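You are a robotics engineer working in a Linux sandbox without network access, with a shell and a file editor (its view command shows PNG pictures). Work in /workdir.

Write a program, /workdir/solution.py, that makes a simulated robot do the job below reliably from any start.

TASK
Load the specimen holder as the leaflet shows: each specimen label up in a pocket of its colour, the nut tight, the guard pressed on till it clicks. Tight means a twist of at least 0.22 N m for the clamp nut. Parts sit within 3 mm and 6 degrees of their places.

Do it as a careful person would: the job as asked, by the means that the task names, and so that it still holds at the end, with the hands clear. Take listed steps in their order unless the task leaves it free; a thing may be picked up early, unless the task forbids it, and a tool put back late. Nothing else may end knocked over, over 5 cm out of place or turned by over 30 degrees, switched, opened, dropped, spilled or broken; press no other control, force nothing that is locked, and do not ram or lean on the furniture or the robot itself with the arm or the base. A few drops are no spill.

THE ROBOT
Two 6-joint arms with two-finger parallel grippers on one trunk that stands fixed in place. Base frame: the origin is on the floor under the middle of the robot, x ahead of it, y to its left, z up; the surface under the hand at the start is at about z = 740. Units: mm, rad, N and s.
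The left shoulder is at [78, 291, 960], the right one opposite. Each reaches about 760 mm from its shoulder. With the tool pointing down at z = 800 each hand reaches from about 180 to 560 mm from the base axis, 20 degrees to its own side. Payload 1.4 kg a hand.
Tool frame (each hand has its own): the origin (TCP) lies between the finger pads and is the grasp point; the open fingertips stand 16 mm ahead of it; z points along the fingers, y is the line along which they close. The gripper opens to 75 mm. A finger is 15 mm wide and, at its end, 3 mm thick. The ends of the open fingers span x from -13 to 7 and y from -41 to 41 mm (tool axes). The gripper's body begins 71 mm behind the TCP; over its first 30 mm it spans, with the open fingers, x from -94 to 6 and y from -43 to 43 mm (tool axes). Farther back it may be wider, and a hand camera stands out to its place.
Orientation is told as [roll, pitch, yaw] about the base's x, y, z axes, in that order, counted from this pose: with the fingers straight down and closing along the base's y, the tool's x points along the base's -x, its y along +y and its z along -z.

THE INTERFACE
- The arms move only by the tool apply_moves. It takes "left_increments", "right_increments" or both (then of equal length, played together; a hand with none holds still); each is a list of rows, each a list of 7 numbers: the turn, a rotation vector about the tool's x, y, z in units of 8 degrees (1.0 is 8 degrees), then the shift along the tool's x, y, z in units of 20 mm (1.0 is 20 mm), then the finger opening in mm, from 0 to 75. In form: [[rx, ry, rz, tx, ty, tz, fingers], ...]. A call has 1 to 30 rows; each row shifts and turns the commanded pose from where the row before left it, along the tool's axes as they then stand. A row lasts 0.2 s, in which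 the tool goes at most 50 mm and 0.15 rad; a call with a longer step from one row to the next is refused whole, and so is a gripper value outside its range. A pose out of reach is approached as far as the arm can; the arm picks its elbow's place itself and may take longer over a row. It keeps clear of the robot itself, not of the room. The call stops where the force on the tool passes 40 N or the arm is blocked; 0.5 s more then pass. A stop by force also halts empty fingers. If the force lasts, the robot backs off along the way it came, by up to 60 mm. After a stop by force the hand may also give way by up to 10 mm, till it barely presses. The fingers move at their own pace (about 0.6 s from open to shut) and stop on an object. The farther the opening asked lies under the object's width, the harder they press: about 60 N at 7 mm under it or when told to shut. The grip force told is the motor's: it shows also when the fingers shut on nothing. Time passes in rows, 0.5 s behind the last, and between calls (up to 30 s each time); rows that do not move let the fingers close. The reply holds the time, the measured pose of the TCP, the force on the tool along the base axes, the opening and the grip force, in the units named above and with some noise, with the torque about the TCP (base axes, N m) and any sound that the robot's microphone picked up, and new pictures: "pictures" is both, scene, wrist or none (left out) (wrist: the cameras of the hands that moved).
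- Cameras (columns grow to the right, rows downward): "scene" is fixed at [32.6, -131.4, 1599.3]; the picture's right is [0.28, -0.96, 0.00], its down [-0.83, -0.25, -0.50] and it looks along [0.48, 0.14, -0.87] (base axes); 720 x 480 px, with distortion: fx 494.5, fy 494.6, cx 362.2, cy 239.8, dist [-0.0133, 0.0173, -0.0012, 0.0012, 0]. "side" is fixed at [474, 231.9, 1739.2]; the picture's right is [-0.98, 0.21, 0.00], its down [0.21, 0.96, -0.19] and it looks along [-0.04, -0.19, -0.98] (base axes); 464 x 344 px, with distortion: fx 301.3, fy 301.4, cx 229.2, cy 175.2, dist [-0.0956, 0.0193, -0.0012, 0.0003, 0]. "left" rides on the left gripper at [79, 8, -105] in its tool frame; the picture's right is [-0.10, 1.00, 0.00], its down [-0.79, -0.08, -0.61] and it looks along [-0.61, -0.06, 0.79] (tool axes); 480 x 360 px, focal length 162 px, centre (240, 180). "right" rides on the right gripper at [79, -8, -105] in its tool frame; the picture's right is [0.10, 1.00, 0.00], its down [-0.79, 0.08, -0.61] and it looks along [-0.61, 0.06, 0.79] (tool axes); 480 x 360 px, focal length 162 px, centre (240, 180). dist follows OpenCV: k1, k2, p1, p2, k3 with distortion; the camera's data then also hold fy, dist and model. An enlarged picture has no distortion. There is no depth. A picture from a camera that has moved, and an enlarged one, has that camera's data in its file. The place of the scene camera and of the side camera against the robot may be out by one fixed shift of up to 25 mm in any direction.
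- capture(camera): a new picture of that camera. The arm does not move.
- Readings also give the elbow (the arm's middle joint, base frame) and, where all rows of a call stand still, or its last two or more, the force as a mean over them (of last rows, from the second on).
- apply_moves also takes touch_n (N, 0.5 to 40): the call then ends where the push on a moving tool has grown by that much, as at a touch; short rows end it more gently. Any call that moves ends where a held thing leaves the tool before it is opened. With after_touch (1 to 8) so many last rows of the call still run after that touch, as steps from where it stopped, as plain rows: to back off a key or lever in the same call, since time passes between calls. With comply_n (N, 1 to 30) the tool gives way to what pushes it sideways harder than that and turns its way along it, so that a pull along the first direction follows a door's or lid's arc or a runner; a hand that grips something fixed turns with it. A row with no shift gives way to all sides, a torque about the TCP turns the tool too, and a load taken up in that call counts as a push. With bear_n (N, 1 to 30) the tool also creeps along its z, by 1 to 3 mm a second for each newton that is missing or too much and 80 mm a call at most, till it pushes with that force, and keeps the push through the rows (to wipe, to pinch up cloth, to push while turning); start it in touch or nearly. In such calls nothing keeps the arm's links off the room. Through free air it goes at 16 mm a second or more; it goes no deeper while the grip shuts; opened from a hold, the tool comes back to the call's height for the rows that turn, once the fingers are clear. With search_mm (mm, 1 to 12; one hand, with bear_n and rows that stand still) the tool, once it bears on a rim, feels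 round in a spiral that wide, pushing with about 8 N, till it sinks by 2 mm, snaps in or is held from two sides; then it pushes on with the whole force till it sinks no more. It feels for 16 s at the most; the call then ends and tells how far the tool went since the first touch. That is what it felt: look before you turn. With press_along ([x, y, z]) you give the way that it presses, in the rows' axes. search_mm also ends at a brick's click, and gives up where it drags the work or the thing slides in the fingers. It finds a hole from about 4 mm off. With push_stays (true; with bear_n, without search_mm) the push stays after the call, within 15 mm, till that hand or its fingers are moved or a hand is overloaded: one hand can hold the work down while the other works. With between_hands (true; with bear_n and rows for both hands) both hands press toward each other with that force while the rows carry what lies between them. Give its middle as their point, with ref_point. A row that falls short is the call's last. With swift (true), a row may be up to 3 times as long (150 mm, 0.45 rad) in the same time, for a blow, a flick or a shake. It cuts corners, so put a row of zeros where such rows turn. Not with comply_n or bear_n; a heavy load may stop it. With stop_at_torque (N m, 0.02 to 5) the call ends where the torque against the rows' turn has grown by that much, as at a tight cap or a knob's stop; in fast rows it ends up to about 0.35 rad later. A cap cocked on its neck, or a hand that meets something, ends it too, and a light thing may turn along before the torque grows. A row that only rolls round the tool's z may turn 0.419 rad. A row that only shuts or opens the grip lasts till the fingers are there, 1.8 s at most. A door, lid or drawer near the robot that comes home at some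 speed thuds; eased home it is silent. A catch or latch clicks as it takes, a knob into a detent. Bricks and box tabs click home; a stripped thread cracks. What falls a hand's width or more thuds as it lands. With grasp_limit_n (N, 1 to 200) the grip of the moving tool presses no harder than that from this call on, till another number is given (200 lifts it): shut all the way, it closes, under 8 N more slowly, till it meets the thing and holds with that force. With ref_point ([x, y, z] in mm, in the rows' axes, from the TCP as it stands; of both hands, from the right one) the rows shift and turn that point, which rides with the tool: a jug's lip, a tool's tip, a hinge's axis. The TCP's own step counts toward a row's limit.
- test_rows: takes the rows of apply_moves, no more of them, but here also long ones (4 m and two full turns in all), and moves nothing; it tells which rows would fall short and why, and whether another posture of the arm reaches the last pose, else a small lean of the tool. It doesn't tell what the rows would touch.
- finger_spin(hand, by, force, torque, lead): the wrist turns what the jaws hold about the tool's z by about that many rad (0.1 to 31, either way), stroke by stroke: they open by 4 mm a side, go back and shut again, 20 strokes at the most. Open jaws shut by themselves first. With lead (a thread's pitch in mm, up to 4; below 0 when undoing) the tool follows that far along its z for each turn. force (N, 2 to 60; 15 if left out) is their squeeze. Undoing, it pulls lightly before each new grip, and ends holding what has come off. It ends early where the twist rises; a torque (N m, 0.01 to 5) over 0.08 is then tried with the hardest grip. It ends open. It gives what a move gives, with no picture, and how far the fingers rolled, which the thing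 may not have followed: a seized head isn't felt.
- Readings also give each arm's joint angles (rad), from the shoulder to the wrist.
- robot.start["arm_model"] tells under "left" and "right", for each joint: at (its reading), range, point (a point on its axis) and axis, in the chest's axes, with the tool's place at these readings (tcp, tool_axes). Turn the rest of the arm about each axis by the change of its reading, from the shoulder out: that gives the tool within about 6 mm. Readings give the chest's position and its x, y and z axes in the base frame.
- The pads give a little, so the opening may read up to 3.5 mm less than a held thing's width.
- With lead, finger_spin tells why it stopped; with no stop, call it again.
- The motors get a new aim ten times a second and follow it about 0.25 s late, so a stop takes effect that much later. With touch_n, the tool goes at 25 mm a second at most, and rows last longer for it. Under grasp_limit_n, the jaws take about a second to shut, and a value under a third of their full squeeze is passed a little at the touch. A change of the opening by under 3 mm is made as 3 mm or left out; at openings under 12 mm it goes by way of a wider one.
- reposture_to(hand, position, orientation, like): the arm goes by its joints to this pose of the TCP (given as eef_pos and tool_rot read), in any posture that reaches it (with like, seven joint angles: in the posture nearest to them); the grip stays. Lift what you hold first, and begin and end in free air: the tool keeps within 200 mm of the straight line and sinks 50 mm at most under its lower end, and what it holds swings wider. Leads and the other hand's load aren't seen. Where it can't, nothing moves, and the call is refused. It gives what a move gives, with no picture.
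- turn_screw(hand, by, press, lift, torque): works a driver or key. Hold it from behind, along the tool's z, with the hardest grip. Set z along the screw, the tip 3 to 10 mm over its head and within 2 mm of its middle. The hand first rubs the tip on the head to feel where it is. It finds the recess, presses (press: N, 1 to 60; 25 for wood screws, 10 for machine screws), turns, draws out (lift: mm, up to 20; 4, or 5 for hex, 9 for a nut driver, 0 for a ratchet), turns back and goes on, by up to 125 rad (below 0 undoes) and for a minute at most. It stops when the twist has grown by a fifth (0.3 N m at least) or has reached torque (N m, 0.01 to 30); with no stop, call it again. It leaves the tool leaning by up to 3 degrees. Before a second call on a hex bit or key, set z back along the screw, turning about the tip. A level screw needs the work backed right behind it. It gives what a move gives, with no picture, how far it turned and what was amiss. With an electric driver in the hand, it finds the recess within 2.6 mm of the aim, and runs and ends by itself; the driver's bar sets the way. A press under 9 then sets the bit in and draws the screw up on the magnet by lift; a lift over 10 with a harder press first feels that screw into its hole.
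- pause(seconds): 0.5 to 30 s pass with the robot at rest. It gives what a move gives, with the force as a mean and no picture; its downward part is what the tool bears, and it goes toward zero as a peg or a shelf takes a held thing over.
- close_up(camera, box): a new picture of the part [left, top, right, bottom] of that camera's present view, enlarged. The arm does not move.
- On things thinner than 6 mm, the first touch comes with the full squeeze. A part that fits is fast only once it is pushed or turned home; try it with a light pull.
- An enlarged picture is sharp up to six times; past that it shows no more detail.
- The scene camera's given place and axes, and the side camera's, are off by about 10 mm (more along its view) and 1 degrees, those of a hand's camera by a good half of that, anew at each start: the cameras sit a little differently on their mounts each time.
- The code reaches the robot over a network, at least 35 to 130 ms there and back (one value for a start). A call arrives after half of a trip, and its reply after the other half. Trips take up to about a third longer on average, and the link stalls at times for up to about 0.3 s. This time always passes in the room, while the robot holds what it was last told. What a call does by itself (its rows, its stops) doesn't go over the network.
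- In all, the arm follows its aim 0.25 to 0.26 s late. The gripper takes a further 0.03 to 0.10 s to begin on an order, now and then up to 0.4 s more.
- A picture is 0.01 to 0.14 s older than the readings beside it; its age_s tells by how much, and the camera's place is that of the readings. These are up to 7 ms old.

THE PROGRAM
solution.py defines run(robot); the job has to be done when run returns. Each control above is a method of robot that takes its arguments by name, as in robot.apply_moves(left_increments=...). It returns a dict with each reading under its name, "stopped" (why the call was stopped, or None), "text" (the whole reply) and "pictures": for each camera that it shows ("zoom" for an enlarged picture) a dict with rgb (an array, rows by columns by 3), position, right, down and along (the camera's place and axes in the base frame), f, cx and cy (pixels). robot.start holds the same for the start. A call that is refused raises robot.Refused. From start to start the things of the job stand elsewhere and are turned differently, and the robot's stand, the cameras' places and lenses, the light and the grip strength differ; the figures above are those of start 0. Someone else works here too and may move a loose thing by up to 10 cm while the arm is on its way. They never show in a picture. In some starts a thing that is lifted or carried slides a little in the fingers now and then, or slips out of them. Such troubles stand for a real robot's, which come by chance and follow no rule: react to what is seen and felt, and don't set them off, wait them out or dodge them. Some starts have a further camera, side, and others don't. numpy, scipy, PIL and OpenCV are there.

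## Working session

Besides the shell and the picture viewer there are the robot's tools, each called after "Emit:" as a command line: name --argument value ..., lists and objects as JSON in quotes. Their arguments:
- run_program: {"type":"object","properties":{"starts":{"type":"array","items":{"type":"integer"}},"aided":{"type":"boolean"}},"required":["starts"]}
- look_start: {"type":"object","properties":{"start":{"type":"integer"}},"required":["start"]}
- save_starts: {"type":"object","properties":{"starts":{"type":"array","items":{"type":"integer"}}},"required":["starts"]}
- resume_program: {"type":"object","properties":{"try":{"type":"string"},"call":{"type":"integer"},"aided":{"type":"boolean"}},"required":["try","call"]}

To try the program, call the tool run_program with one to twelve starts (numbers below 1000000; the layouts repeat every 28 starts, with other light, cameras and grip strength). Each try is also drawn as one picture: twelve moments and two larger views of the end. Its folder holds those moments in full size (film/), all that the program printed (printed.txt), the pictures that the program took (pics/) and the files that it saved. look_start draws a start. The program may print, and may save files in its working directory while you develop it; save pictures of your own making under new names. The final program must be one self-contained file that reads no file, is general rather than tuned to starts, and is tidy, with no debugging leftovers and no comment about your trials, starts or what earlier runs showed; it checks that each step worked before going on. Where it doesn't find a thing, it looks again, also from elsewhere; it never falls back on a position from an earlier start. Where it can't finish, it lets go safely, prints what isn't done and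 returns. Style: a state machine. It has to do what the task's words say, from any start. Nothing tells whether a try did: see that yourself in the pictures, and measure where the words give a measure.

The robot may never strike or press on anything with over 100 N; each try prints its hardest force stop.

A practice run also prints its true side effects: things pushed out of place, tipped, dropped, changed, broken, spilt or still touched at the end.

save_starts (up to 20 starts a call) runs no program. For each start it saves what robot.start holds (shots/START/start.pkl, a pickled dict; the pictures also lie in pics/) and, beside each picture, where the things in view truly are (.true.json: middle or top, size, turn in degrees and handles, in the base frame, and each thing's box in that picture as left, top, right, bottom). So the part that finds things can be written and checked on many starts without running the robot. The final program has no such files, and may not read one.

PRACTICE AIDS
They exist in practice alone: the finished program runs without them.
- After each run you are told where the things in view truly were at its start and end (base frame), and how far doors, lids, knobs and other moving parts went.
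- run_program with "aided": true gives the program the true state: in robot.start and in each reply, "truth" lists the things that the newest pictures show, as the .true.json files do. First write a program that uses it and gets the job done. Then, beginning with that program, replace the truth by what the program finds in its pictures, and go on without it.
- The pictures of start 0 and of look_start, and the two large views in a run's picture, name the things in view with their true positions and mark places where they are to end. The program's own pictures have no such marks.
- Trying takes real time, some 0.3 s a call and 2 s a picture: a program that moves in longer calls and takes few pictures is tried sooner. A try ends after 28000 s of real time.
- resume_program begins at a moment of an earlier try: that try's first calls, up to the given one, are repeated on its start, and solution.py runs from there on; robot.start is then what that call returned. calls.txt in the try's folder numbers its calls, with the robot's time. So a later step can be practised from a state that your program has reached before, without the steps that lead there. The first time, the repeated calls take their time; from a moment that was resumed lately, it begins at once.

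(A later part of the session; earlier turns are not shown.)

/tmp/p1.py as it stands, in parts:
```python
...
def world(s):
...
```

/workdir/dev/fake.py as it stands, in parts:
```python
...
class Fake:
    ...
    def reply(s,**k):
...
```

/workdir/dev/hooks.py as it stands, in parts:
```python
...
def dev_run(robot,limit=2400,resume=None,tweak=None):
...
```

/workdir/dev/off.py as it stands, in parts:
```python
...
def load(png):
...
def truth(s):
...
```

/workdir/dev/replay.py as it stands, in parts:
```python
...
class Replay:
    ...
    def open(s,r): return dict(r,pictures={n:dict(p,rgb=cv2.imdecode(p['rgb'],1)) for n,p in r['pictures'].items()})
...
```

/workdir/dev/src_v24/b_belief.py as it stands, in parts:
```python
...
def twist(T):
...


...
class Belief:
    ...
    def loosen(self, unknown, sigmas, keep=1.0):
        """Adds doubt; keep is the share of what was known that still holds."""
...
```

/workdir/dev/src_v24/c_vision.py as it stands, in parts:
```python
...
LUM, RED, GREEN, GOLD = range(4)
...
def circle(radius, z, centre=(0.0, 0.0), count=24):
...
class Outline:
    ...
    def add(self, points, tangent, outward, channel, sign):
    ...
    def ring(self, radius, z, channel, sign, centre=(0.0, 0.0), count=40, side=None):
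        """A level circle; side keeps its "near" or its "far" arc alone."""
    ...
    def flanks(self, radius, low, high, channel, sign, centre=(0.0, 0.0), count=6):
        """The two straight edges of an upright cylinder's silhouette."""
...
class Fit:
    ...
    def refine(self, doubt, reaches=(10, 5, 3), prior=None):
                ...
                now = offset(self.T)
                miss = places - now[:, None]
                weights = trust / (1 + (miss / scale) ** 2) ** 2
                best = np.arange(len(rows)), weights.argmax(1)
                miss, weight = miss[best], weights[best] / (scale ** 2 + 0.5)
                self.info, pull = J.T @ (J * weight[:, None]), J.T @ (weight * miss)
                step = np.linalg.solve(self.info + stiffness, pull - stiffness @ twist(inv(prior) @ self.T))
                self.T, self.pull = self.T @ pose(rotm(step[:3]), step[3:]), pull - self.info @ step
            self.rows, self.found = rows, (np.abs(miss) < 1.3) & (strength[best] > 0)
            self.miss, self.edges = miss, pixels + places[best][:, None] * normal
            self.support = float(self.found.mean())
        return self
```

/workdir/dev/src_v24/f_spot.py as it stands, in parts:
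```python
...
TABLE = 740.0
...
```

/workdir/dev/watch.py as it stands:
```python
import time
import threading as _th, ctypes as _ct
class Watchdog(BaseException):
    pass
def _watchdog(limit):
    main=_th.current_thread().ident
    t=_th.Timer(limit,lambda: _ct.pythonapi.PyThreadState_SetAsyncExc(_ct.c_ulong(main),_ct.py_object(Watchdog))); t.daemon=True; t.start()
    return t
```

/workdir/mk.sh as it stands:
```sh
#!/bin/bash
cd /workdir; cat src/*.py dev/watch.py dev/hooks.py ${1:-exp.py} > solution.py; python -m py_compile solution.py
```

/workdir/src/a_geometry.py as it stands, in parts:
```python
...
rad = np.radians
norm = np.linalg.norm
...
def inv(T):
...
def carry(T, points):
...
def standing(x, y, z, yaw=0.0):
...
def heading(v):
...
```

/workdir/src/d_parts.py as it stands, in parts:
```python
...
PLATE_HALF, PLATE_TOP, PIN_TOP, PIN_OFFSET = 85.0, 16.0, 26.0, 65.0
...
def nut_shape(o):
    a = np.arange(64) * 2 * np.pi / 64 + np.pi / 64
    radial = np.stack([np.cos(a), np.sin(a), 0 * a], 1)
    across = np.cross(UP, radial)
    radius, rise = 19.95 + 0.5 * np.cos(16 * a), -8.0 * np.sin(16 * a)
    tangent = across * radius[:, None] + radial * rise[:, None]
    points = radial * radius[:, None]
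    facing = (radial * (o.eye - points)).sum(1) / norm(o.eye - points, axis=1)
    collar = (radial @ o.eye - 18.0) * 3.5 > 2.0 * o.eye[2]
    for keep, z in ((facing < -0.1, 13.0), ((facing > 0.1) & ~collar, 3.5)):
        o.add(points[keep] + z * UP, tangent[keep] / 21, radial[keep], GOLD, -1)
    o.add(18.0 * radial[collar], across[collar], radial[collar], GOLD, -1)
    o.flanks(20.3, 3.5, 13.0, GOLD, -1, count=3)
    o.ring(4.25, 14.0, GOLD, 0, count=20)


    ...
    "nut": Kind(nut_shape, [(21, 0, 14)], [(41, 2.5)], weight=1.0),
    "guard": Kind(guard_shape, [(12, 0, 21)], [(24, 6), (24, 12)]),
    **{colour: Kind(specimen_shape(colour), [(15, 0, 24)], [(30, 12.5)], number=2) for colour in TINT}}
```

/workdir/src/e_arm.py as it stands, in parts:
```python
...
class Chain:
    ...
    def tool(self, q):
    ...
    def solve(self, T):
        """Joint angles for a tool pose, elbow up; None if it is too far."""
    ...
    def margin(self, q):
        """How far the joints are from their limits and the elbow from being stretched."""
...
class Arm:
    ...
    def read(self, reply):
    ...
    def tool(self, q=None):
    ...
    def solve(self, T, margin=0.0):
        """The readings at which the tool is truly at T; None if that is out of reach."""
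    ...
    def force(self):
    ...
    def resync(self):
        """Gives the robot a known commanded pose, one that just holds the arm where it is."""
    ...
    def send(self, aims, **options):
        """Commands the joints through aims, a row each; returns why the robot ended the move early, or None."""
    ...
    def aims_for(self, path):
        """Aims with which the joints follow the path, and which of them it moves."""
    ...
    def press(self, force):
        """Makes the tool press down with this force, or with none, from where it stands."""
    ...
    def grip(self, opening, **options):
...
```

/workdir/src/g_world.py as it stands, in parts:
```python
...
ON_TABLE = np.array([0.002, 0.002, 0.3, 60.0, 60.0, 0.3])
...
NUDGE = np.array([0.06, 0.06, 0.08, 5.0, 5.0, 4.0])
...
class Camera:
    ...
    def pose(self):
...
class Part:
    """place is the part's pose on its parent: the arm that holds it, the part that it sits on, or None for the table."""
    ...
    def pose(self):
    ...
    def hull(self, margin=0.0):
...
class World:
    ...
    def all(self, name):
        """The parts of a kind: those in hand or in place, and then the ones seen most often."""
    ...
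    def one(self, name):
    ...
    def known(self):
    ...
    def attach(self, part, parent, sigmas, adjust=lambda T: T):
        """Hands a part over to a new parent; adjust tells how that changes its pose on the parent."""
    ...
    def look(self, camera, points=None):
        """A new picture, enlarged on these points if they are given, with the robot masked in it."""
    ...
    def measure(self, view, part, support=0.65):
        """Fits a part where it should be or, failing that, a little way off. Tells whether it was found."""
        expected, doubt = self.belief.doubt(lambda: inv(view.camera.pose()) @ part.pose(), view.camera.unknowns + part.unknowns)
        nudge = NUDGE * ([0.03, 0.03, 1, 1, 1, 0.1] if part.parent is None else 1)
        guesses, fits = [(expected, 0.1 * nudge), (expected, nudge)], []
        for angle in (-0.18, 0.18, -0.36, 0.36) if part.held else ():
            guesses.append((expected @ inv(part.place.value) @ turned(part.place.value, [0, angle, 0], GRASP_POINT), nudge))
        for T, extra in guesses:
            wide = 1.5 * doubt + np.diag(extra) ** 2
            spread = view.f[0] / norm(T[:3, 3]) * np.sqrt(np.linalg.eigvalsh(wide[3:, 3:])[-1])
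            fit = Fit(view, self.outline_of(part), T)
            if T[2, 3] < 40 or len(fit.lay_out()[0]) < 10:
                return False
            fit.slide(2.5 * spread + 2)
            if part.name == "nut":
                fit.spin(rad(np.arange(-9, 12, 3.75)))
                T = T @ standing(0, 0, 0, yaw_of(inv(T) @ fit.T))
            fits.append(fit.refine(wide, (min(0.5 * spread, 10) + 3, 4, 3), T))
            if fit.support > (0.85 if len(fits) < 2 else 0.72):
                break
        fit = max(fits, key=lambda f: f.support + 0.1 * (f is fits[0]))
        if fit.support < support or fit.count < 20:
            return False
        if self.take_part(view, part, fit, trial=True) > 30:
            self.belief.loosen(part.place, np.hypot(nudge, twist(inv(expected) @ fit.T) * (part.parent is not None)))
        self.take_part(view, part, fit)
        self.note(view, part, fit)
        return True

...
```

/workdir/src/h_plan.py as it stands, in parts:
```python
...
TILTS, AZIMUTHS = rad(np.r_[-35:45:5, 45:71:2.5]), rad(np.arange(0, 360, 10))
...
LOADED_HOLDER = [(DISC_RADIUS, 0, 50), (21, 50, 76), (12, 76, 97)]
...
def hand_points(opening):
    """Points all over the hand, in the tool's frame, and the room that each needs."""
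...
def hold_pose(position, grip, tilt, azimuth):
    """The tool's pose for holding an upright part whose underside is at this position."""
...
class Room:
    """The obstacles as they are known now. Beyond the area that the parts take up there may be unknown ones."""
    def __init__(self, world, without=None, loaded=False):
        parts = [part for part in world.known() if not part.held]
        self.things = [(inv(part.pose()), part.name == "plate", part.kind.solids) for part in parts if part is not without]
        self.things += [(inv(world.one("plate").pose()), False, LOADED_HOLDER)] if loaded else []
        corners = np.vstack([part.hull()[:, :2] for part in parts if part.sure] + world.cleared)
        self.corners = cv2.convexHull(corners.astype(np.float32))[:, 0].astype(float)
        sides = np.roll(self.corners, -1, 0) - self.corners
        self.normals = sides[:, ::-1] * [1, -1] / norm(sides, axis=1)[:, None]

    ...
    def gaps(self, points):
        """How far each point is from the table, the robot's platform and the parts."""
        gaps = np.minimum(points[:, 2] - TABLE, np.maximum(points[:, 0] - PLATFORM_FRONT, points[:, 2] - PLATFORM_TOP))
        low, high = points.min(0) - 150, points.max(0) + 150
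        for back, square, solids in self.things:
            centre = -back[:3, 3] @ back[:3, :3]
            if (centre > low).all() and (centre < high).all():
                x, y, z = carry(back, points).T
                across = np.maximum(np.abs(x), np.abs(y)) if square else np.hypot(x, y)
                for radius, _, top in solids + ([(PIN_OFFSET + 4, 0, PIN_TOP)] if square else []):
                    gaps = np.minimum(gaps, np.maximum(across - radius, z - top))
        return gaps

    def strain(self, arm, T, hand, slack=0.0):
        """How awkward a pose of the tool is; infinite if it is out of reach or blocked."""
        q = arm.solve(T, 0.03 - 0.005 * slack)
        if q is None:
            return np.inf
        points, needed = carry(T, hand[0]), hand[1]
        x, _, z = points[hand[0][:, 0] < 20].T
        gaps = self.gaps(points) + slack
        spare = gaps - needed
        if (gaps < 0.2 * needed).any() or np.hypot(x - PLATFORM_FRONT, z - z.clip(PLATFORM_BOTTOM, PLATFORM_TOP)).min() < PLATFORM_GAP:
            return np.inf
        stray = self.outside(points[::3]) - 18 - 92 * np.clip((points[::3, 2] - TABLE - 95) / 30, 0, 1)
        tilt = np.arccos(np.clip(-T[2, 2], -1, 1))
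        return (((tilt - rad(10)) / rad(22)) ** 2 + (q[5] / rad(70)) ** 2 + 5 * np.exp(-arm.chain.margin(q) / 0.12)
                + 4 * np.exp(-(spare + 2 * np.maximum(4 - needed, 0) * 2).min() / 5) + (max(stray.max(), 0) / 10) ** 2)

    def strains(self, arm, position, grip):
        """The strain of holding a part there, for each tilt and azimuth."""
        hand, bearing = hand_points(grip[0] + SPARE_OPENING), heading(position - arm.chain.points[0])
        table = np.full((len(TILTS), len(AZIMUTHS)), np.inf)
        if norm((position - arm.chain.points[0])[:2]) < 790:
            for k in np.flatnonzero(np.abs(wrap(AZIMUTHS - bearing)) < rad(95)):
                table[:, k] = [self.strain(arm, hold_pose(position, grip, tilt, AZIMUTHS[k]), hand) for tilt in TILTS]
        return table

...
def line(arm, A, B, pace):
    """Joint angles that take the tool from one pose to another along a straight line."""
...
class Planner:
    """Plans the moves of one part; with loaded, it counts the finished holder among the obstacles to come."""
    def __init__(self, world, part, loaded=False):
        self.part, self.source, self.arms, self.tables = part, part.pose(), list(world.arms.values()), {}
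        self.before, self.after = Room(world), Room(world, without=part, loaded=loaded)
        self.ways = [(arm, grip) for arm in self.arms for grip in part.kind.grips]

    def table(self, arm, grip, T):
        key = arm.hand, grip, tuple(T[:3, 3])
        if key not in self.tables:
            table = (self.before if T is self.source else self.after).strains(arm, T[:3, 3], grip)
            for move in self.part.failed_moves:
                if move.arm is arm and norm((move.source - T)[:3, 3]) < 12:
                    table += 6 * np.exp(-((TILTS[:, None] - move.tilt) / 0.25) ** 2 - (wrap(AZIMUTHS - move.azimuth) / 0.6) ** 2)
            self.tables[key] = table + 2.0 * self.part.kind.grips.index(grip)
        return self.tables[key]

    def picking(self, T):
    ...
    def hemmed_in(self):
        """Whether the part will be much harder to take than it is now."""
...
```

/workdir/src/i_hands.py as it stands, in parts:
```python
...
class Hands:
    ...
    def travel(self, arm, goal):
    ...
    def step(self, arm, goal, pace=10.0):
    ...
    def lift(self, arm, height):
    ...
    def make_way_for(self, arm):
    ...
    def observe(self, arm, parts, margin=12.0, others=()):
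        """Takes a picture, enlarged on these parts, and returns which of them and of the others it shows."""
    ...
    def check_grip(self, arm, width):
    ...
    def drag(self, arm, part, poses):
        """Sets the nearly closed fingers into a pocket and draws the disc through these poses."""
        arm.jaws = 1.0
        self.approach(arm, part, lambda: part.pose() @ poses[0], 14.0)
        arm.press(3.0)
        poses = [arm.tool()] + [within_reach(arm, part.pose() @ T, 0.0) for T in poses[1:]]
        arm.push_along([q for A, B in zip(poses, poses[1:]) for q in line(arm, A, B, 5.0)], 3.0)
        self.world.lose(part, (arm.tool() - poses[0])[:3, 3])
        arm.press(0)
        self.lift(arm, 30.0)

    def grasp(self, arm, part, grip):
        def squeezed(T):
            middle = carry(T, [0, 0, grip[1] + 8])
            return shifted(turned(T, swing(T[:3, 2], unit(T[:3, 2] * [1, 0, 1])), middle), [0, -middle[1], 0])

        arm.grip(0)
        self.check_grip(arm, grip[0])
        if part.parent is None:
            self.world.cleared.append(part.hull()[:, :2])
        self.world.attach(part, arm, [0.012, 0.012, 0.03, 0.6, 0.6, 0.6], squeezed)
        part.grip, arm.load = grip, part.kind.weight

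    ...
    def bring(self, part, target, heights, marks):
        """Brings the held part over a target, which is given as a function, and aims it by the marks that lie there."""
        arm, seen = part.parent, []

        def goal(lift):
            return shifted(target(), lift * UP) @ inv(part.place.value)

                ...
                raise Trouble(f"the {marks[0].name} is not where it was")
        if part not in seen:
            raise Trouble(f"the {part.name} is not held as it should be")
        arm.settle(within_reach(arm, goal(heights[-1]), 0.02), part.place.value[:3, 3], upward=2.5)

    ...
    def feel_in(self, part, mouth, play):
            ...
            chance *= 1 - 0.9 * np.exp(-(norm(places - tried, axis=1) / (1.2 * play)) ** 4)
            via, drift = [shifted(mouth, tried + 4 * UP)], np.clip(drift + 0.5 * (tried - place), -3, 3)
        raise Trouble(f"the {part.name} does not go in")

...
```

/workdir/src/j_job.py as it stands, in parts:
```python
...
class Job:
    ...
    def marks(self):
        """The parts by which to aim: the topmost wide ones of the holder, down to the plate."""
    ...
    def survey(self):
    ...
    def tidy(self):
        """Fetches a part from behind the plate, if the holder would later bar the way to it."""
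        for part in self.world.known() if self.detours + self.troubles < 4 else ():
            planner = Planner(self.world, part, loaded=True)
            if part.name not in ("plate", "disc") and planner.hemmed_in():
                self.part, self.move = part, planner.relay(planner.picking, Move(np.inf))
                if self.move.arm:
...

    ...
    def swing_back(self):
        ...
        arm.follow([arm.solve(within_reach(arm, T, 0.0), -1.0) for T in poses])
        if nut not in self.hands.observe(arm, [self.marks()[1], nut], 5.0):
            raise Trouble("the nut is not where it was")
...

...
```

```bash
cd /workdir && sed -n '/^def run(robot)/,$p' runs/021_start1/solution.py | tail -32; cat runs/020_start1/printed.txt | head -30; cat runs/021_start1/printed.txt | head -40; cat runs/021_start1/log.txt 2>/dev/null | head -30
```

```text
        sys.stdout=out; dog.cancel(); _flush(); r.save(); text=log.getvalue(); open('log.txt','w').write(text)
        if 'CRASH' in text: print(text[text.index('CRASH'):])
        print('\n'.join([l for l in text.split('\n') if l[:1].isalpha() and not l.startswith(('PICK','PART','pins','STROKE','CRASH'))][-14:]))
        print(f'calls {r.n} t {r.t:.0f} cpu {time.process_time()-t0:.0f}')
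def brief(r): return ' | '.join(l for l in r['text'].split('\n') if not l.startswith(('left_','right_','chest','left joints','t:')))[:110]
def tweak(job):
    job.world.belief.loosen(job.part.place,[.01,.01,.01,2,2,2])
    s=job.seat; s.place,s.hover,s.entry=(0,0,52),36,16
    def trial():
        nut,arm,hands=job.part,job.arm,job.hands
        turn=hands.best_turn(nut,job.target(s))
        target=job.aim(turn)
        offs=[(0,0)]+[tuple(p[:2]) for p in circle(1.5,0,count=6)]+[tuple(p[:2]) for p in circle(2.8,0,count=8)]
        for off in offs:
            goal=shifted(target,[*off,20])@inv(nut.place.value)
            hands.step(arm,goal,6.0)
            arm.settle(goal,nut.place.value[:3,3],upward=2.0)
            a=(nut.pose()-target)[:3,3]
            left=hands.bear_down(nut,shifted(target,[*off,9.5]))
            b=(nut.pose()-target)[:3,3]
            msg=f"{np.round(off,1)} above {a} down {b} {'IN' if left<2.5 else 'rim'} F {arm.force()}"
            if left>=2.5:
                down=(arm.chain.tool(arm.aim)[:3,:3].T@-UP).tolist()
                arm.send([arm.aim]*2,bear_n=8.0,search_mm=4.0,press_along=down)
                msg+=f" search -> {(nut.pose()-target)[:3,3]} {brief(arm.reply)}"
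                arm.resync()
            print('  X',msg)
            hands.step(arm,shifted(arm.tool(),(22-(nut.pose()-target)[2,3])*UP),6.0)
        hands.observe(arm,[job.marks()[0],nut])
        return None
    job.state=trial
def run(robot): dev_run(robot,resume='/workdir/runs/017_start1/ck0186.pkl',tweak=tweak)
Xafter [1.1 0.2 0.3] [-1.2 -0.2  4.5] 41.0 12.1 t: 380.9 | the left tool went since the first touch: [1.9, 0.5, -14.4] | stopped in row 2 (left hand): it sank and bears again, or is held from two sides; the commanded pose is now the measured one
Xbefore (2, 0) [ 2.1 -0.1 21.3]
Xafter [ 4.6  0.2 13.3] [-1.4 -0.3  5.1] 41.0 18.2 t: 410.6 | the left tool went since the first touch: [0.5, 0.2, 0.0]
Xbefore (-2, 0) [-1.7  0.4 19.9]
Xafter [-2.1  1.3 13.7] [-1.  -0.5  5.1] 41.0 18.2 t: 440.0 | the left tool went since the first touch: [0.6, 0.3, -0.1]
Xbefore (0, 2.5) [ 0.9  3.1 17.2]
Xafter [ 6.9  7.8 12.3] [-1.3 -0.6  5. ] 41.0 18.1 t: 469.2 | the left tool went since the first touch: [0.1, 0.4, 0.1]
Xbefore (0, -2.5) [ 0.1 -2.5 20.7]
Xafter [ 0.4 -3.8 11.9] [-1.4 -0.4  4.9] 41.0 18.2 t: 498.6 | the left tool went since the first touch: [0.1, 0.3, -0.1]
Xbefore (-2.5, 2.5) [-3.1  2.1 22. ]
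Xafter [-0.2  1.9 12.4] [-1.1 -0.2  4.9] 41.0 18.4 t: 524.1 | the left tool went since the first touch: [0.8, -0.7, -0.1]
Xbefore (2.5, -2.5) [ 4.1 -1.9 19.8]
Xafter [12.1 -1.7 12.4] [-1.4 -0.5  4.9] 41.0 18.2 t: 553.5 | the left tool went since the first touch: [1.1, -2.1, 0.0]
Not done: nut, guard
calls 241 t 556 cpu 3
Not done: nut, guard
calls 287 t 709 cpu 3
  [188] plate: sup 1.00 n 89 chi 1 moved [ 1.  -0.4 -0.2]
  [188] disc: sup 0.92 n 73 chi 0 moved [-0.1 -0.1  0. ]
  [188] pressure plate: sup 0.93 n 88 chi 0 moved [-0.1 -0.1 -0. ]
  [188] nut(held): sup 0.94 n 68 chi 1 moved [ 1.6  0.5 -0.5]
  [190] plate: sup 1.00 n 80 chi 0 moved [ 0.1  0.  -0.2]
  [190] disc: sup 0.93 n 69 chi 0 moved [-0.2 -0.   0. ]
  [190] pressure plate: sup 0.86 n 74 chi 0 moved [-0.1  0.   0. ]
  [190] nut(held): sup 0.94 n 68 chi 0 moved [ 0.1  0.  -0.1]
  [191] settle [ 0.2  1.2 -0.3] 0.4deg -> [ 0.4  0.2 -0.9] 0.3deg in 1
  [193] settle [-0.9 -0.1 -0.9] 0.2deg -> [-0.3  0.1  1. ] 0.2deg in 1
  [194] pressed (): off [1.1 0.7 2.3] lean 0.3 F [ 0.2 -0.   0.8]
  X [0 0] above [-0.3  0.1 21. ] down [ 1.1  0.7 11.8] IN F [ 0.2 -0.   0.8]
  [200] settle [-0.1  1.4  1. ] 0.2deg -> [0.7 0.  2. ] 0.6deg in 4
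  [201] pressed (): off [ 0.2  0.3 -0.5] lean 0.1 F [0.1 0.3 1.2]
  X [1.5 0. ] above [ 2.2  0.  22. ] down [1.7 0.3 9. ] IN F [0.1 0.3 1.2]
  [205] settle [ 0.6 -0.6  0.4] 0.3deg -> [ 0.5 -0.4  0.6] 0.2deg in 2
  [206] pressed (): off [0.7 0.7 4.6] lean 0.5 F [1.3 0.1 4.8]
  [207] stopped: stopped in row 2 (left hand): it sank and bears again, or is held from two sides; the commanded pose is now the measured one
  X [0.8 1.3] above [ 1.3  0.9 20.6] down [ 1.4  2.  14.1] rim F [1.3 0.1 4.8] search -> [3.  2.1 0.4] the left tool went since the first touch: [1.5, -0.4, -14.4] | stopped in row 2 (left hand): it sank and bears
  [212] settle [ 0.5 -1.1  0.5] 0.2deg -> [ 0.   0.3 -0.1] 0.5deg in 2
  [213] pressed (): off [1.1 0.7 4.8] lean 0.4 F [0.  0.1 3.9]
  X [-0.7  1.3] above [-0.7  1.6 19.9] down [ 0.4  2.  14.3] rim F [0.  0.1 3.9] search -> [ 0.5  2.5 12.5] the left tool went since the first touch: [0.2, 0.3, -0.2]
  [218] settle [2.  2.2 2.9] 0.7deg -> [0.1 0.4 0.7] 0.5deg in 1
  [219] pressed (): off [-0.4 -0.2  4.6] lean 0.3 F [0.1 0.6 3.9]
  X [-1.5  0. ] above [-1.4  0.4 20.7] down [-1.9 -0.2 14.1] rim F [0.1 0.6 3.9] search -> [-1.8  0.9 12.4] the left tool went since the first touch: [0.2, 0.3, -0.2]
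  [224] settle [-1.8  0.9  1.5] 0.3deg -> [-0.8  0.   1.8] 0.3deg in 1
  [225] pressed (): off [-1.1 -0.3  4.6] lean 0.2 F [0.3 0.9 4.5]
  X [-0.8 -1.3] above [-1.5 -1.3 21.8] down [-1.8 -1.6 14.1] rim F [0.3 0.9 4.5] search -> [-1.5 -0.4 12.4] the left tool went since the first touch: [0.2, 0.3, -0.2]
  [230] settle [-1.1 -0.1  1.4] 0.2deg -> [-1.  -0.2  1.3] 0.2deg in 1
  [231] pressed (): off [0.2 0.1 4.7] lean 0.1 F [0.3 0.6 6. ]
```

```bash
cd /workdir && python - <<'E'
def sub(p,a,b):
    s=open(p).read(); assert s.count(a)==1,(p,a,s.count(a)); open(p,'w').write(s.replace(a,b))
sub('src/c_vision.py',"""            self.rows, self.found = rows, (np.abs(miss) < 1.3) & (strength[best] > 0)
""","""            tolerance = max(1.3, 0.28 * self.view.f[0] / norm(self.T[:3, 3]))
            self.rows, self.found = rows, (np.abs(miss) < tolerance) & (strength[best] > 0)
""")
sub('src/d_parts.py',"o.flanks(20.3, 3.5, 13.0","o.flanks(20.7, 3.5, 13.0")
sub('src/d_parts.py',"o.ring(4.25, 14.0, GOLD","o.ring(4.25, 13.7, GOLD")
sub('src/g_world.py',"""        fit = max(fits, key=lambda f: f.support + 0.1 * (f is fits[0]))
        if fit.support < support or fit.count < 20:
            return False
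""","""        good = [fit for fit in fits if fit.support > support and fit.support * fit.count > 14]
        if not good:
            return False
        fit = max(good, key=lambda f: f.support + 0.1 * (f is fits[0]))
""")
sub('src/i_hands.py',"""        arm.grip(0)
        self.check_grip(arm, grip[0])
        if part.parent is None:
            self.world.cleared.append(part.hull()[:, :2])
        self.world.attach(part, arm, [0.012, 0.012, 0.03, 0.6, 0.6, 0.6], squeezed)
""","""        before = arm.tool()
        arm.grip(0)
        self.check_grip(arm, grip[0])
        if part.parent is None:
            self.world.cleared.append(part.hull()[:, :2])
        moved = 0.7 * np.abs(twist(inv(part.pose()) @ arm.tool() @ inv(before) @ part.pose()))
        self.world.attach(part, arm, np.hypot([0.012, 0.012, 0.03, 0.6, 0.6, 0.6], moved), squeezed)
""")
sub('src/i_hands.py',"""        if part not in seen:
            raise""","""        if part not in seen:
            self.world.belief.loosen(part.place, NUDGE)
            raise""")
sub('src/i_hands.py',"arm.press(3.0)","arm.press(7.0)")
sub('src/i_hands.py',"line(arm, A, B, 5.0)], 3.0)","line(arm, A, B, 5.0)], 7.0)")
sub('src/i_hands.py',"drift + 0.5 * (tried","drift + 0.4 * (tried")
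sub('src/h_plan.py',"""        return (((tilt - rad(10)) / rad(22)) ** 2 + (q[5] / rad(70)) ** 2 + 5 * np.exp(-arm.chain.margin(q) / 0.12)
""","""        return (((tilt - rad(10)) / rad(22)) ** 2 + (q[5] / rad(70)) ** 2
                + 5 * np.exp(-arm.chain.margin(q) / 0.12) + (max(0.8 - q[2], 0) / 0.14) ** 2
""")
sub('src/j_job.py',"""        if nut not in self.hands.observe(arm, [self.marks()[1], nut], 5.0):""","""        if not self.hands.observe(arm, [self.marks()[1], nut], 5.0):""")
E
cat > /tmp/f17.py <<'E'
exec(open('/workdir/dev/off.py').read())
NAME={'loading plate':'plate','holder disc':'disc','black specimen':'black','green specimen':'green','red specimen':'red','pressure plate':'pressure plate','clamp nut':'nut','thread guard':'guard'}
class R: pass
s=17
r=R(); r.start=pickle.load(open(f'/workdir/shots/{s}/start.pkl','rb')); w=World(r)
for t in truth(s):
    print(t['name'],np.round(t['centre']),round(t['yaw']))
    if t['name'] in NAME:
        w.parts.append(Part(NAME[t['name']],w.belief.add(standing(*t['centre'][:2],TABLE,rad(t['yaw']-90)),ON_TABLE))); w.parts[-1].sightings={1:1,2:1}; w.parts[-1].pin_votes[0]=1
g=w.one('guard'); room=Room(w); hand=hand_points(42)
for a in w.arms.values():
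    b=heading(g.pose()[:3,3]-a.chain.points[0]); print(a.hand,norm((g.pose()[:3,3]-a.chain.points[0])[:2]),np.degrees(b))
    for tilt in (50,52.5,55,57.5,60,62.5):
        row=[]
        for az in (-20,-15,-10,-5,0,5,10,15,20):
            T=hold_pose(g.pose()[:3,3],(24,12),rad(tilt),b+rad(az)); q=a.solve(T,-1)
            row.append(f"{q[2] if q is not None else 0:.2f}/{room.gaps(carry(T,hand[0][hand[0][:,2]<-30])).min():3.0f}")
        print(tilt,' '.join(row))
print(a.chain.links, np.abs(a.chain.links), a.chain.limits, a.chain.q0)
E
python /tmp/f17.py
```

```text
loading plate [567. -10. 753.] -119
holder disc [745. 168. 774.] -81
black specimen [ 340. -155.  752.] -110
green specimen [ 465. -174.  752.] -176
red specimen [323. -91. 752.] 10
black specimen [415. -82. 752.] -76
green specimen [323.   4. 752.] 54
red specimen [380. 129. 752.] -135
pressure plate [579. 266. 749.] -129
clamp nut [ 410. -208.  747.] 42
thread guard [723. -46. 750.] 149
black plug [ 206. -238.  747.] 45
red plug [ 146. -151.  747.] 45
blue plug [ 221. -296.  747.] 45
rectifier [ 311. -431.  791.] -135
leaflet [ 744. -227.  873.] -134
left 747.899866292273 -27.565509716509812
50 0.00/  1 0.00/  1 0.00/  1 0.00/  1 0.00/  1 0.00/  1 0.00/  1 0.00/  1 0.00/  1
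52.5 0.00/ -1 0.00/ -6 0.00/ -6 0.00/ -6 0.00/ -6 0.00/ -6 0.00/ -6 0.00/ -6 0.00/ -6
55 0.00/ -3 0.00/-12 0.00/-13 0.00/-13 0.00/-13 0.00/-13 0.00/-13 0.00/-13 0.00/-13
57.5 0.00/-10 0.00/-14 0.00/-21 0.00/-21 0.00/-21 0.00/-21 0.00/-21 0.00/-21 0.00/-21
60 0.00/-15 0.00/-18 0.00/-25 0.00/-28 0.00/-28 0.00/-28 0.00/-28 0.00/-28 0.00/-28
62.5 0.00/-18 0.00/-24 0.00/-26 0.00/-36 0.00/-36 0.00/-36 0.00/-36 0.00/-36 0.00/-36
right 709.9536675023237 20.954654264953614
50 0.00/  1 0.00/  1 0.00/  1 0.00/  1 0.00/  1 0.00/  1 0.00/  1 0.00/  6 0.00/ 11
52.5 0.00/ -6 0.00/ -6 0.00/ -6 0.00/ -6 0.00/ -6 0.00/ -5 0.00/ -3 0.00/  4 0.00/  4
55 0.00/-13 0.34/-13 0.49/-13 0.54/-13 0.56/-12 0.54/-11 0.49/ -3 0.35/ -2 0.00/  0
57.5 0.46/-21 0.59/-21 0.66/-20 0.69/-19 0.71/-18 0.69/-12 0.66/ -8 0.59/ -8 0.46/  0
60 0.63/-28 0.71/-28 0.77/-26 0.80/-25 0.81/-21 0.80/-15 0.77/-14 0.72/-10 0.63/ -2
62.5 0.73/-36 0.81/-34 0.85/-31 0.88/-28 0.89/-23 0.88/-21 0.85/-19 0.81/-10 0.73/-10
[ 20.05+959.9j   52.22+258.8j  252.19  +2.6j    1.18 -74.01j] [960.11 264.02 252.2   74.02] [[-2.58  3.02]
 [-1.54  2.06]
 [ 0.03  3.05]
 [-1.54  1.54]
 [ 0.03  3.11]
 [-2.06  2.06]] [0.5  0.2  1.6  1.33 1.55 0.49]
```

View /workdir/shots/17/pics/000_scene.png

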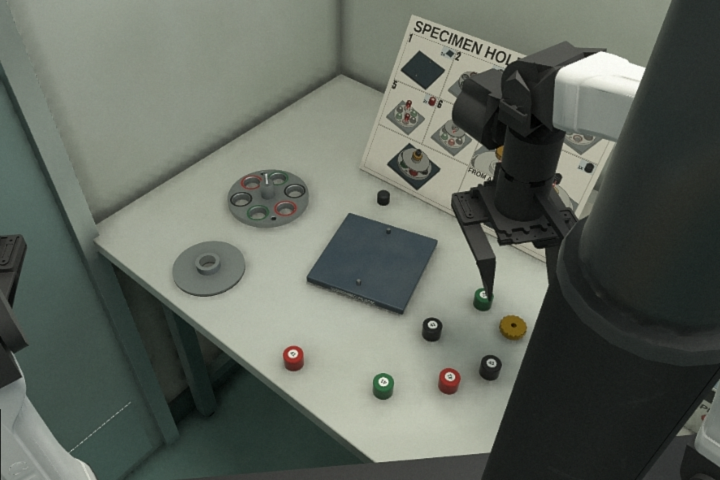

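```bash
cd /workdir && cat > exp.py <<'E'
def tweak(job):
    def trial():
        w,hands=job.world,job.hands
        job.survey(); arm=w.arms['left']; hands.make_way_for(arm); arm.jaws=40.0
        for tilt in (45,60,70,80):
            T=lambda h: hold_pose(np.array([545.0,150,TABLE]),(24,h),rad(tilt),rad(-17))
            first=max(14,3*(tilt-55)+22)
            hands.travel(arm,T(first+40)); hands.step(arm,T(first))
            v=w.look(w.cameras['left'])
            for n in ('plate','pressure plate','disc'): w.measure(v,w.one(n))
            msg=f'X tilt {tilt}:'
            for h in np.arange(first,-22,-8.0):
                q=arm.solve(T(h)); arm.side=np.array([0,1,0,0,0,0.]); aims,_=arm.aims_for([q]); st=arm.send(aims*4)
                Tn=arm.tool(); z=carry(Tn,[7,0,16])[2]-TABLE
                msg+=f" [{h:.0f}: tip {z:.0f} t{np.degrees(np.arccos(-Tn[2,2])):.0f} F{arm.force()[2]:.0f} M{arm.reply['left_wrist_torque'][1]:.1f}]"
                if st or z-h>16: break
            print(msg); w.look(w.cameras['left']); arm.resync(); hands.lift(arm,40.0)
        return None
    job.state=trial
def run(robot): dev_run(robot,limit=500,tweak=tweak)
E
./mk.sh
```

```text
(no output)
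```

Emit:
run_program --starts '[17]'

```text
start 17: the program ran to its end; ended at 100 s after 64 calls; force stops 1, the hardest at 40 N; side effects: none; picture: runs/028_start17/film.png
truly, at the start (base frame, mm): loading plate middle [567.0, -10.0, 753.0], turned -119.0 degrees; holder disc middle [745.0, 168.0, 774.0], turned -81.0 degrees; black specimen middle [340.0, -155.0, 752.0], turned -110.0 degrees; green specimen middle [465.0, -174.0, 752.0], turned -176.0 degrees; red specimen middle [323.0, -91.0, 752.0], turned 10.0 degrees; black specimen middle [415.0, -82.0, 752.0], turned -76.0 degrees; green specimen middle [323.0, 4.0, 752.0], turned 54.0 degrees; red specimen middle [380.0, 129.0, 752.0], turned -135.0 degrees; pressure plate middle [579.0, 266.0, 749.0], turned -129.0 degrees; clamp nut middle [410.0, -208.0, 747.0], turned 42.0 degrees; thread guard middle [723.0, -46.0, 750.0], turned 149.0 degrees; black plug middle [206.0, -238.0, 747.0], turned 45.0 degrees; red plug middle [146.0, -151.0, 747.0], turned 45.0 degrees; blue plug middle [221.0, -296.0, 747.0], turned 45.0 degrees; rectifier middle [311.0, -431.0, 791.0], turned -135.0 degrees
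truly, at the end (base frame, mm): loading plate middle [567.0, -10.0, 753.0], turned -119.0 degrees; holder disc middle [745.0, 168.0, 774.0], turned -81.0 degrees; black specimen middle [340.0, -155.0, 752.0], turned -110.0 degrees; green specimen middle [465.0, -174.0, 752.0], turned -176.0 degrees; red specimen middle [323.0, -91.0, 752.0], turned 10.0 degrees; black specimen middle [415.0, -82.0, 752.0], turned -76.0 degrees; green specimen middle [323.0, 4.0, 752.0], turned 54.0 degrees; red specimen middle [380.0, 129.0, 752.0], turned -135.0 degrees; pressure plate middle [579.0, 266.0, 749.0], turned -129.0 degrees; clamp nut middle [410.0, -208.0, 747.0], turned 42.0 degrees; thread guard middle [723.0, -46.0, 750.0], turned 149.0 degrees; rectifier middle [311.0, -431.0, 791.0], turned -135.0 degrees; blue plug middle [221.0, -296.0, 747.0], turned 45.0 degrees; black plug middle [206.0, -238.0, 747.0], turned 45.0 degrees; hull cell middle [152.0, -562.0, 811.0], turned -135.0 degrees; leaflet middle [744.0, -227.0, 873.0], turned -134.0 degrees
X tilt 45: [14: tip 14 t45 F2 M-0.1] [6: tip 6 t45 F3 M0.1] [-2: tip 1 t45 F6 M0.1] [-10: tip 1 t45 F11 M0.1] [-18: tip 0 t45 F17 M0.0]
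X tilt 60: [37: tip 36 t60 F3 M0.2] [29: tip 28 t60 F4 M0.1] [21: tip 19 t60 F3 M0.1] [13: tip 14 t60 F8 M1.1] [5: tip 14 t60 F14 M2.0] [-3: tip 13 t60 F24 M3.5] [-11: tip 11 t60 F32 M4.8]
X tilt 70: [67: tip 66 t70 F4 M0.1] [59: tip 57 t70 F4 M0.1] [51: tip 49 t70 F3 M0.1] [43: tip 43 t70 F8 M1.3] [35: tip 43 t70 F15 M2.4] [27: tip 42 t70 F25 M4.2] [19: tip 43 t70 F3 M0.8]
X tilt 80: [97: tip 100 t80 F-4 M-0.1] [89: tip 89 t80 F4 M0.1] [81: tip 80 t80 F4 M0.1] [73: tip 73 t80 F4 M0.1] [65: tip 73 t81 F12 M1.7] [57: tip 75 t82 F21 M3.3]
Not done: disc, black, black, green, green, red, red, pressure plate, nut, guard, tightening the nut
calls 64 t 100 cpu 9
```

```bash
cd /workdir && python - <<'E'
def sub(p,a,b):
    s=open(p).read(); assert s.count(a)==1,(p,a,s.count(a)); open(p,'w').write(s.replace(a,b))
p='src/h_plan.py'
sub(p,"""        self.things += [(inv(world.one("plate").pose()), False, LOADED_HOLDER)] if loaded else []
""","""        for plate in world.all("plate"):
            pins = [plate.pose() @ standing(*place) for place in circle(PIN_OFFSET, 0.0, count=4)]
            self.things += [(inv(T), False, [(5, 0, PIN_TOP)]) for T in (pins[plate.pin_votes.argmax()::2] if plate.sure else pins)]
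            self.things += [(inv(plate.pose()), False, LOADED_HOLDER)] if loaded else []
""")
sub(p,"""                for radius, _, top in solids + ([(PIN_OFFSET + 4, 0, PIN_TOP)] if square else []):
""","""                for radius, _, top in solids:
""")
sub(p,"def strains(self, arm, position, grip):","def strains(self, arm, position, grip, slack=0.0):")
sub(p,"AZIMUTHS[k]), hand) for tilt in TILTS]","AZIMUTHS[k]), hand, slack) for tilt in TILTS]")
sub(p,"""        self.ways = [(arm, grip) for arm in self.arms for grip in part.kind.grips]
""","""        self.ways, self.slack = [(arm, grip) for arm in self.arms for grip in part.kind.grips], 0.0
        if np.isinf(self.picking(self.source)) and part.name != "disc":
            self.slack, self.tables = 5.0, {}
""")
sub(p,"""            table = (self.before if T is self.source else self.after).strains(arm, T[:3, 3], grip)
""","""            table = self.before.strains(arm, T[:3, 3], grip, self.slack) if T is self.source else self.after.strains(arm, T[:3, 3], grip)
""")
sub('src/d_parts.py',"[(24, 6), (24, 12)]","[(24, 6), (24, 13)]")
E
cat src/a_geometry.py | sed -n 1,96p | grep -n "def \|^[A-Z]"; python /tmp/f17.py | tail -15; python dev/plan_eval.py 17 18
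```

```text
13:UP = np.array([0.0, 0.0, 1.0])
14:POINTING_DOWN = np.diag([-1.0, 1.0, -1.0])
19:def rotm(vector):
23:def rotv(matrix):
27:def pose(rotation=None, position=None):
36:def inv(T):
40:def carry(T, points):
44:def shifted(T, offset):
48:def turned(T, vector, about):
53:def standing(x, y, z, yaw=0.0):
57:def from_axes(axes, position):
62:def unit(v):
66:def wrap(angle, period=2 * np.pi):
70:def heading(v):
74:def yaw_of(T):
78:def lean_of(T):
82:def angle_about(axis, a, b):
86:def swing(a, b):
92:def between(A, B, s):
60 0.00/-15 0.00/-18 0.00/-18 0.00/-18 0.00/-18 0.00/-18 0.00/-18 0.00/-18 0.00/-18
62.5 0.00/-18 0.00/-24 0.00/-26 0.00/-26 0.00/-26 0.00/-26 0.00/-26 0.00/-26 0.00/-26
right 709.9536675023237 20.954654264953614
50 0.00/ 11 0.00/ 11 0.00/ 11 0.00/ 11 0.00/ 11 0.00/ 11 0.00/ 11 0.00/ 11 0.00/ 11
52.5 0.00/  4 0.00/  4 0.00/  4 0.00/  4 0.00/  4 0.00/  4 0.00/  4 0.00/  4 0.00/  4
55 0.00/ -3 0.34/ -3 0.49/ -3 0.54/ -3 0.56/ -3 0.54/ -3 0.49/ -2 0.35/ -2 0.00/  0
57.5 0.46/-11 0.59/-11 0.66/-11 0.69/-11 0.71/-11 0.69/ -9 0.66/ -8 0.59/ -8 0.46/  0
60 0.63/-18 0.71/-18 0.77/-18 0.80/-18 0.81/-17 0.80/-15 0.77/-14 0.72/-10 0.63/ -2
62.5 0.73/-26 0.81/-26 0.85/-26 0.88/-25 0.89/-23 0.88/-21 0.85/-19 0.81/-10 0.73/-10
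[ 20.05+959.9j   52.22+258.8j  252.19  +2.6j    1.18 -74.01j] [960.11 264.02 252.2   74.02] [[-2.58  3.02]
 [-1.54  2.06]
 [ 0.03  3.05]
 [-1.54  1.54]
 [ 0.03  3.11]
 [-2.06  2.06]] [0.5  0.2  1.6  1.33 1.55 0.49]multiprocessing.pool.RemoteTraceback: 
"""
Traceback (most recent call last):
  File "/workdir/dev/plan_eval.py", line 14, in one
    P=Planner(w,p,True)
  File "/workdir/src/h_plan.py", line 170, in __init__
    if np.isinf(self.picking(self.source)) and part.name != "disc":
                ~~~~~~~~~~~~^^^^^^^^^^^^^
  File "/workdir/src/h_plan.py", line 184, in picking
    return min(self.table(arm, grip, T).min() for arm, grip in self.ways)
ValueError: min() iterable argument is empty
"""

The above exception was the direct cause of the following exception:

Traceback (most recent call last):
  File "/workdir/dev/plan_eval.py", line 37, in <module>
    for l in Pool(2).map(one,[int(a) for a in sys.argv[1:]] or range(20),1): print(l)
             ~~~~~~~~~~~^^^^^^^^^^^^^^^^^^^^^^^^^^^^^^^^^^^^^^^^^^^^^^^^^^^
ValueError: min() iterable argument is empty
```

```bash
cd /workdir && python - <<'E'
def sub(p,a,b):
    s=open(p).read(); assert s.count(a)==1,(p,a,s.count(a)); open(p,'w').write(s.replace(a,b))
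sub('src/j_job.py','''        for part in self.world.known() if self.detours + self.troubles < 4 else ():
            planner = Planner(self.world, part, loaded=True)
            if part.name not in ("plate", "disc") and planner.hemmed_in():
''','''        small = [part for part in self.world.known() if part.name not in ("plate", "disc")]
        for part in small if self.detours + self.troubles < 5 else ():
            planner = Planner(self.world, part, loaded=True)
            if planner.hemmed_in():
''')
sub('dev/plan_eval.py',"""        P=Planner(w,p,True)
        if p.name not in ('plate','disc') and P.hemmed_in():""","""        if p.name not in ('plate','disc') and (P:=Planner(w,p,True)).hemmed_in():""")
E
python dev/plan_eval.py 17 18 0 3
```

```text
17 EARLY gua>R55s/35 [698 6] dis>L55/23 disL40/8 redR40/11 nutL40/8 (29s)
18 EARLY gua>L48/10 [467 0] disL25/3 greR40/11 redR40/12 (29s)
0 [699 7] dis>L55/23 disL40/8 bla>R-10/8 blaR20/2 blaR35/8 greR35/7 greR30/8 preL40/7 (30s)
3 [751 31] DRAG81@53-35r48c6[670] disL55/35 bla>R-10/9 blaR20/2 blaR40/11 greL40/8 redR40/12 pre>L20/11 preR30/3 (36s)
```

```bash
cd /workdir && cat > exp.py <<'E'
def run(robot):
    dev_run(robot)
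E
./mk.sh
```

```text
(no output)
```

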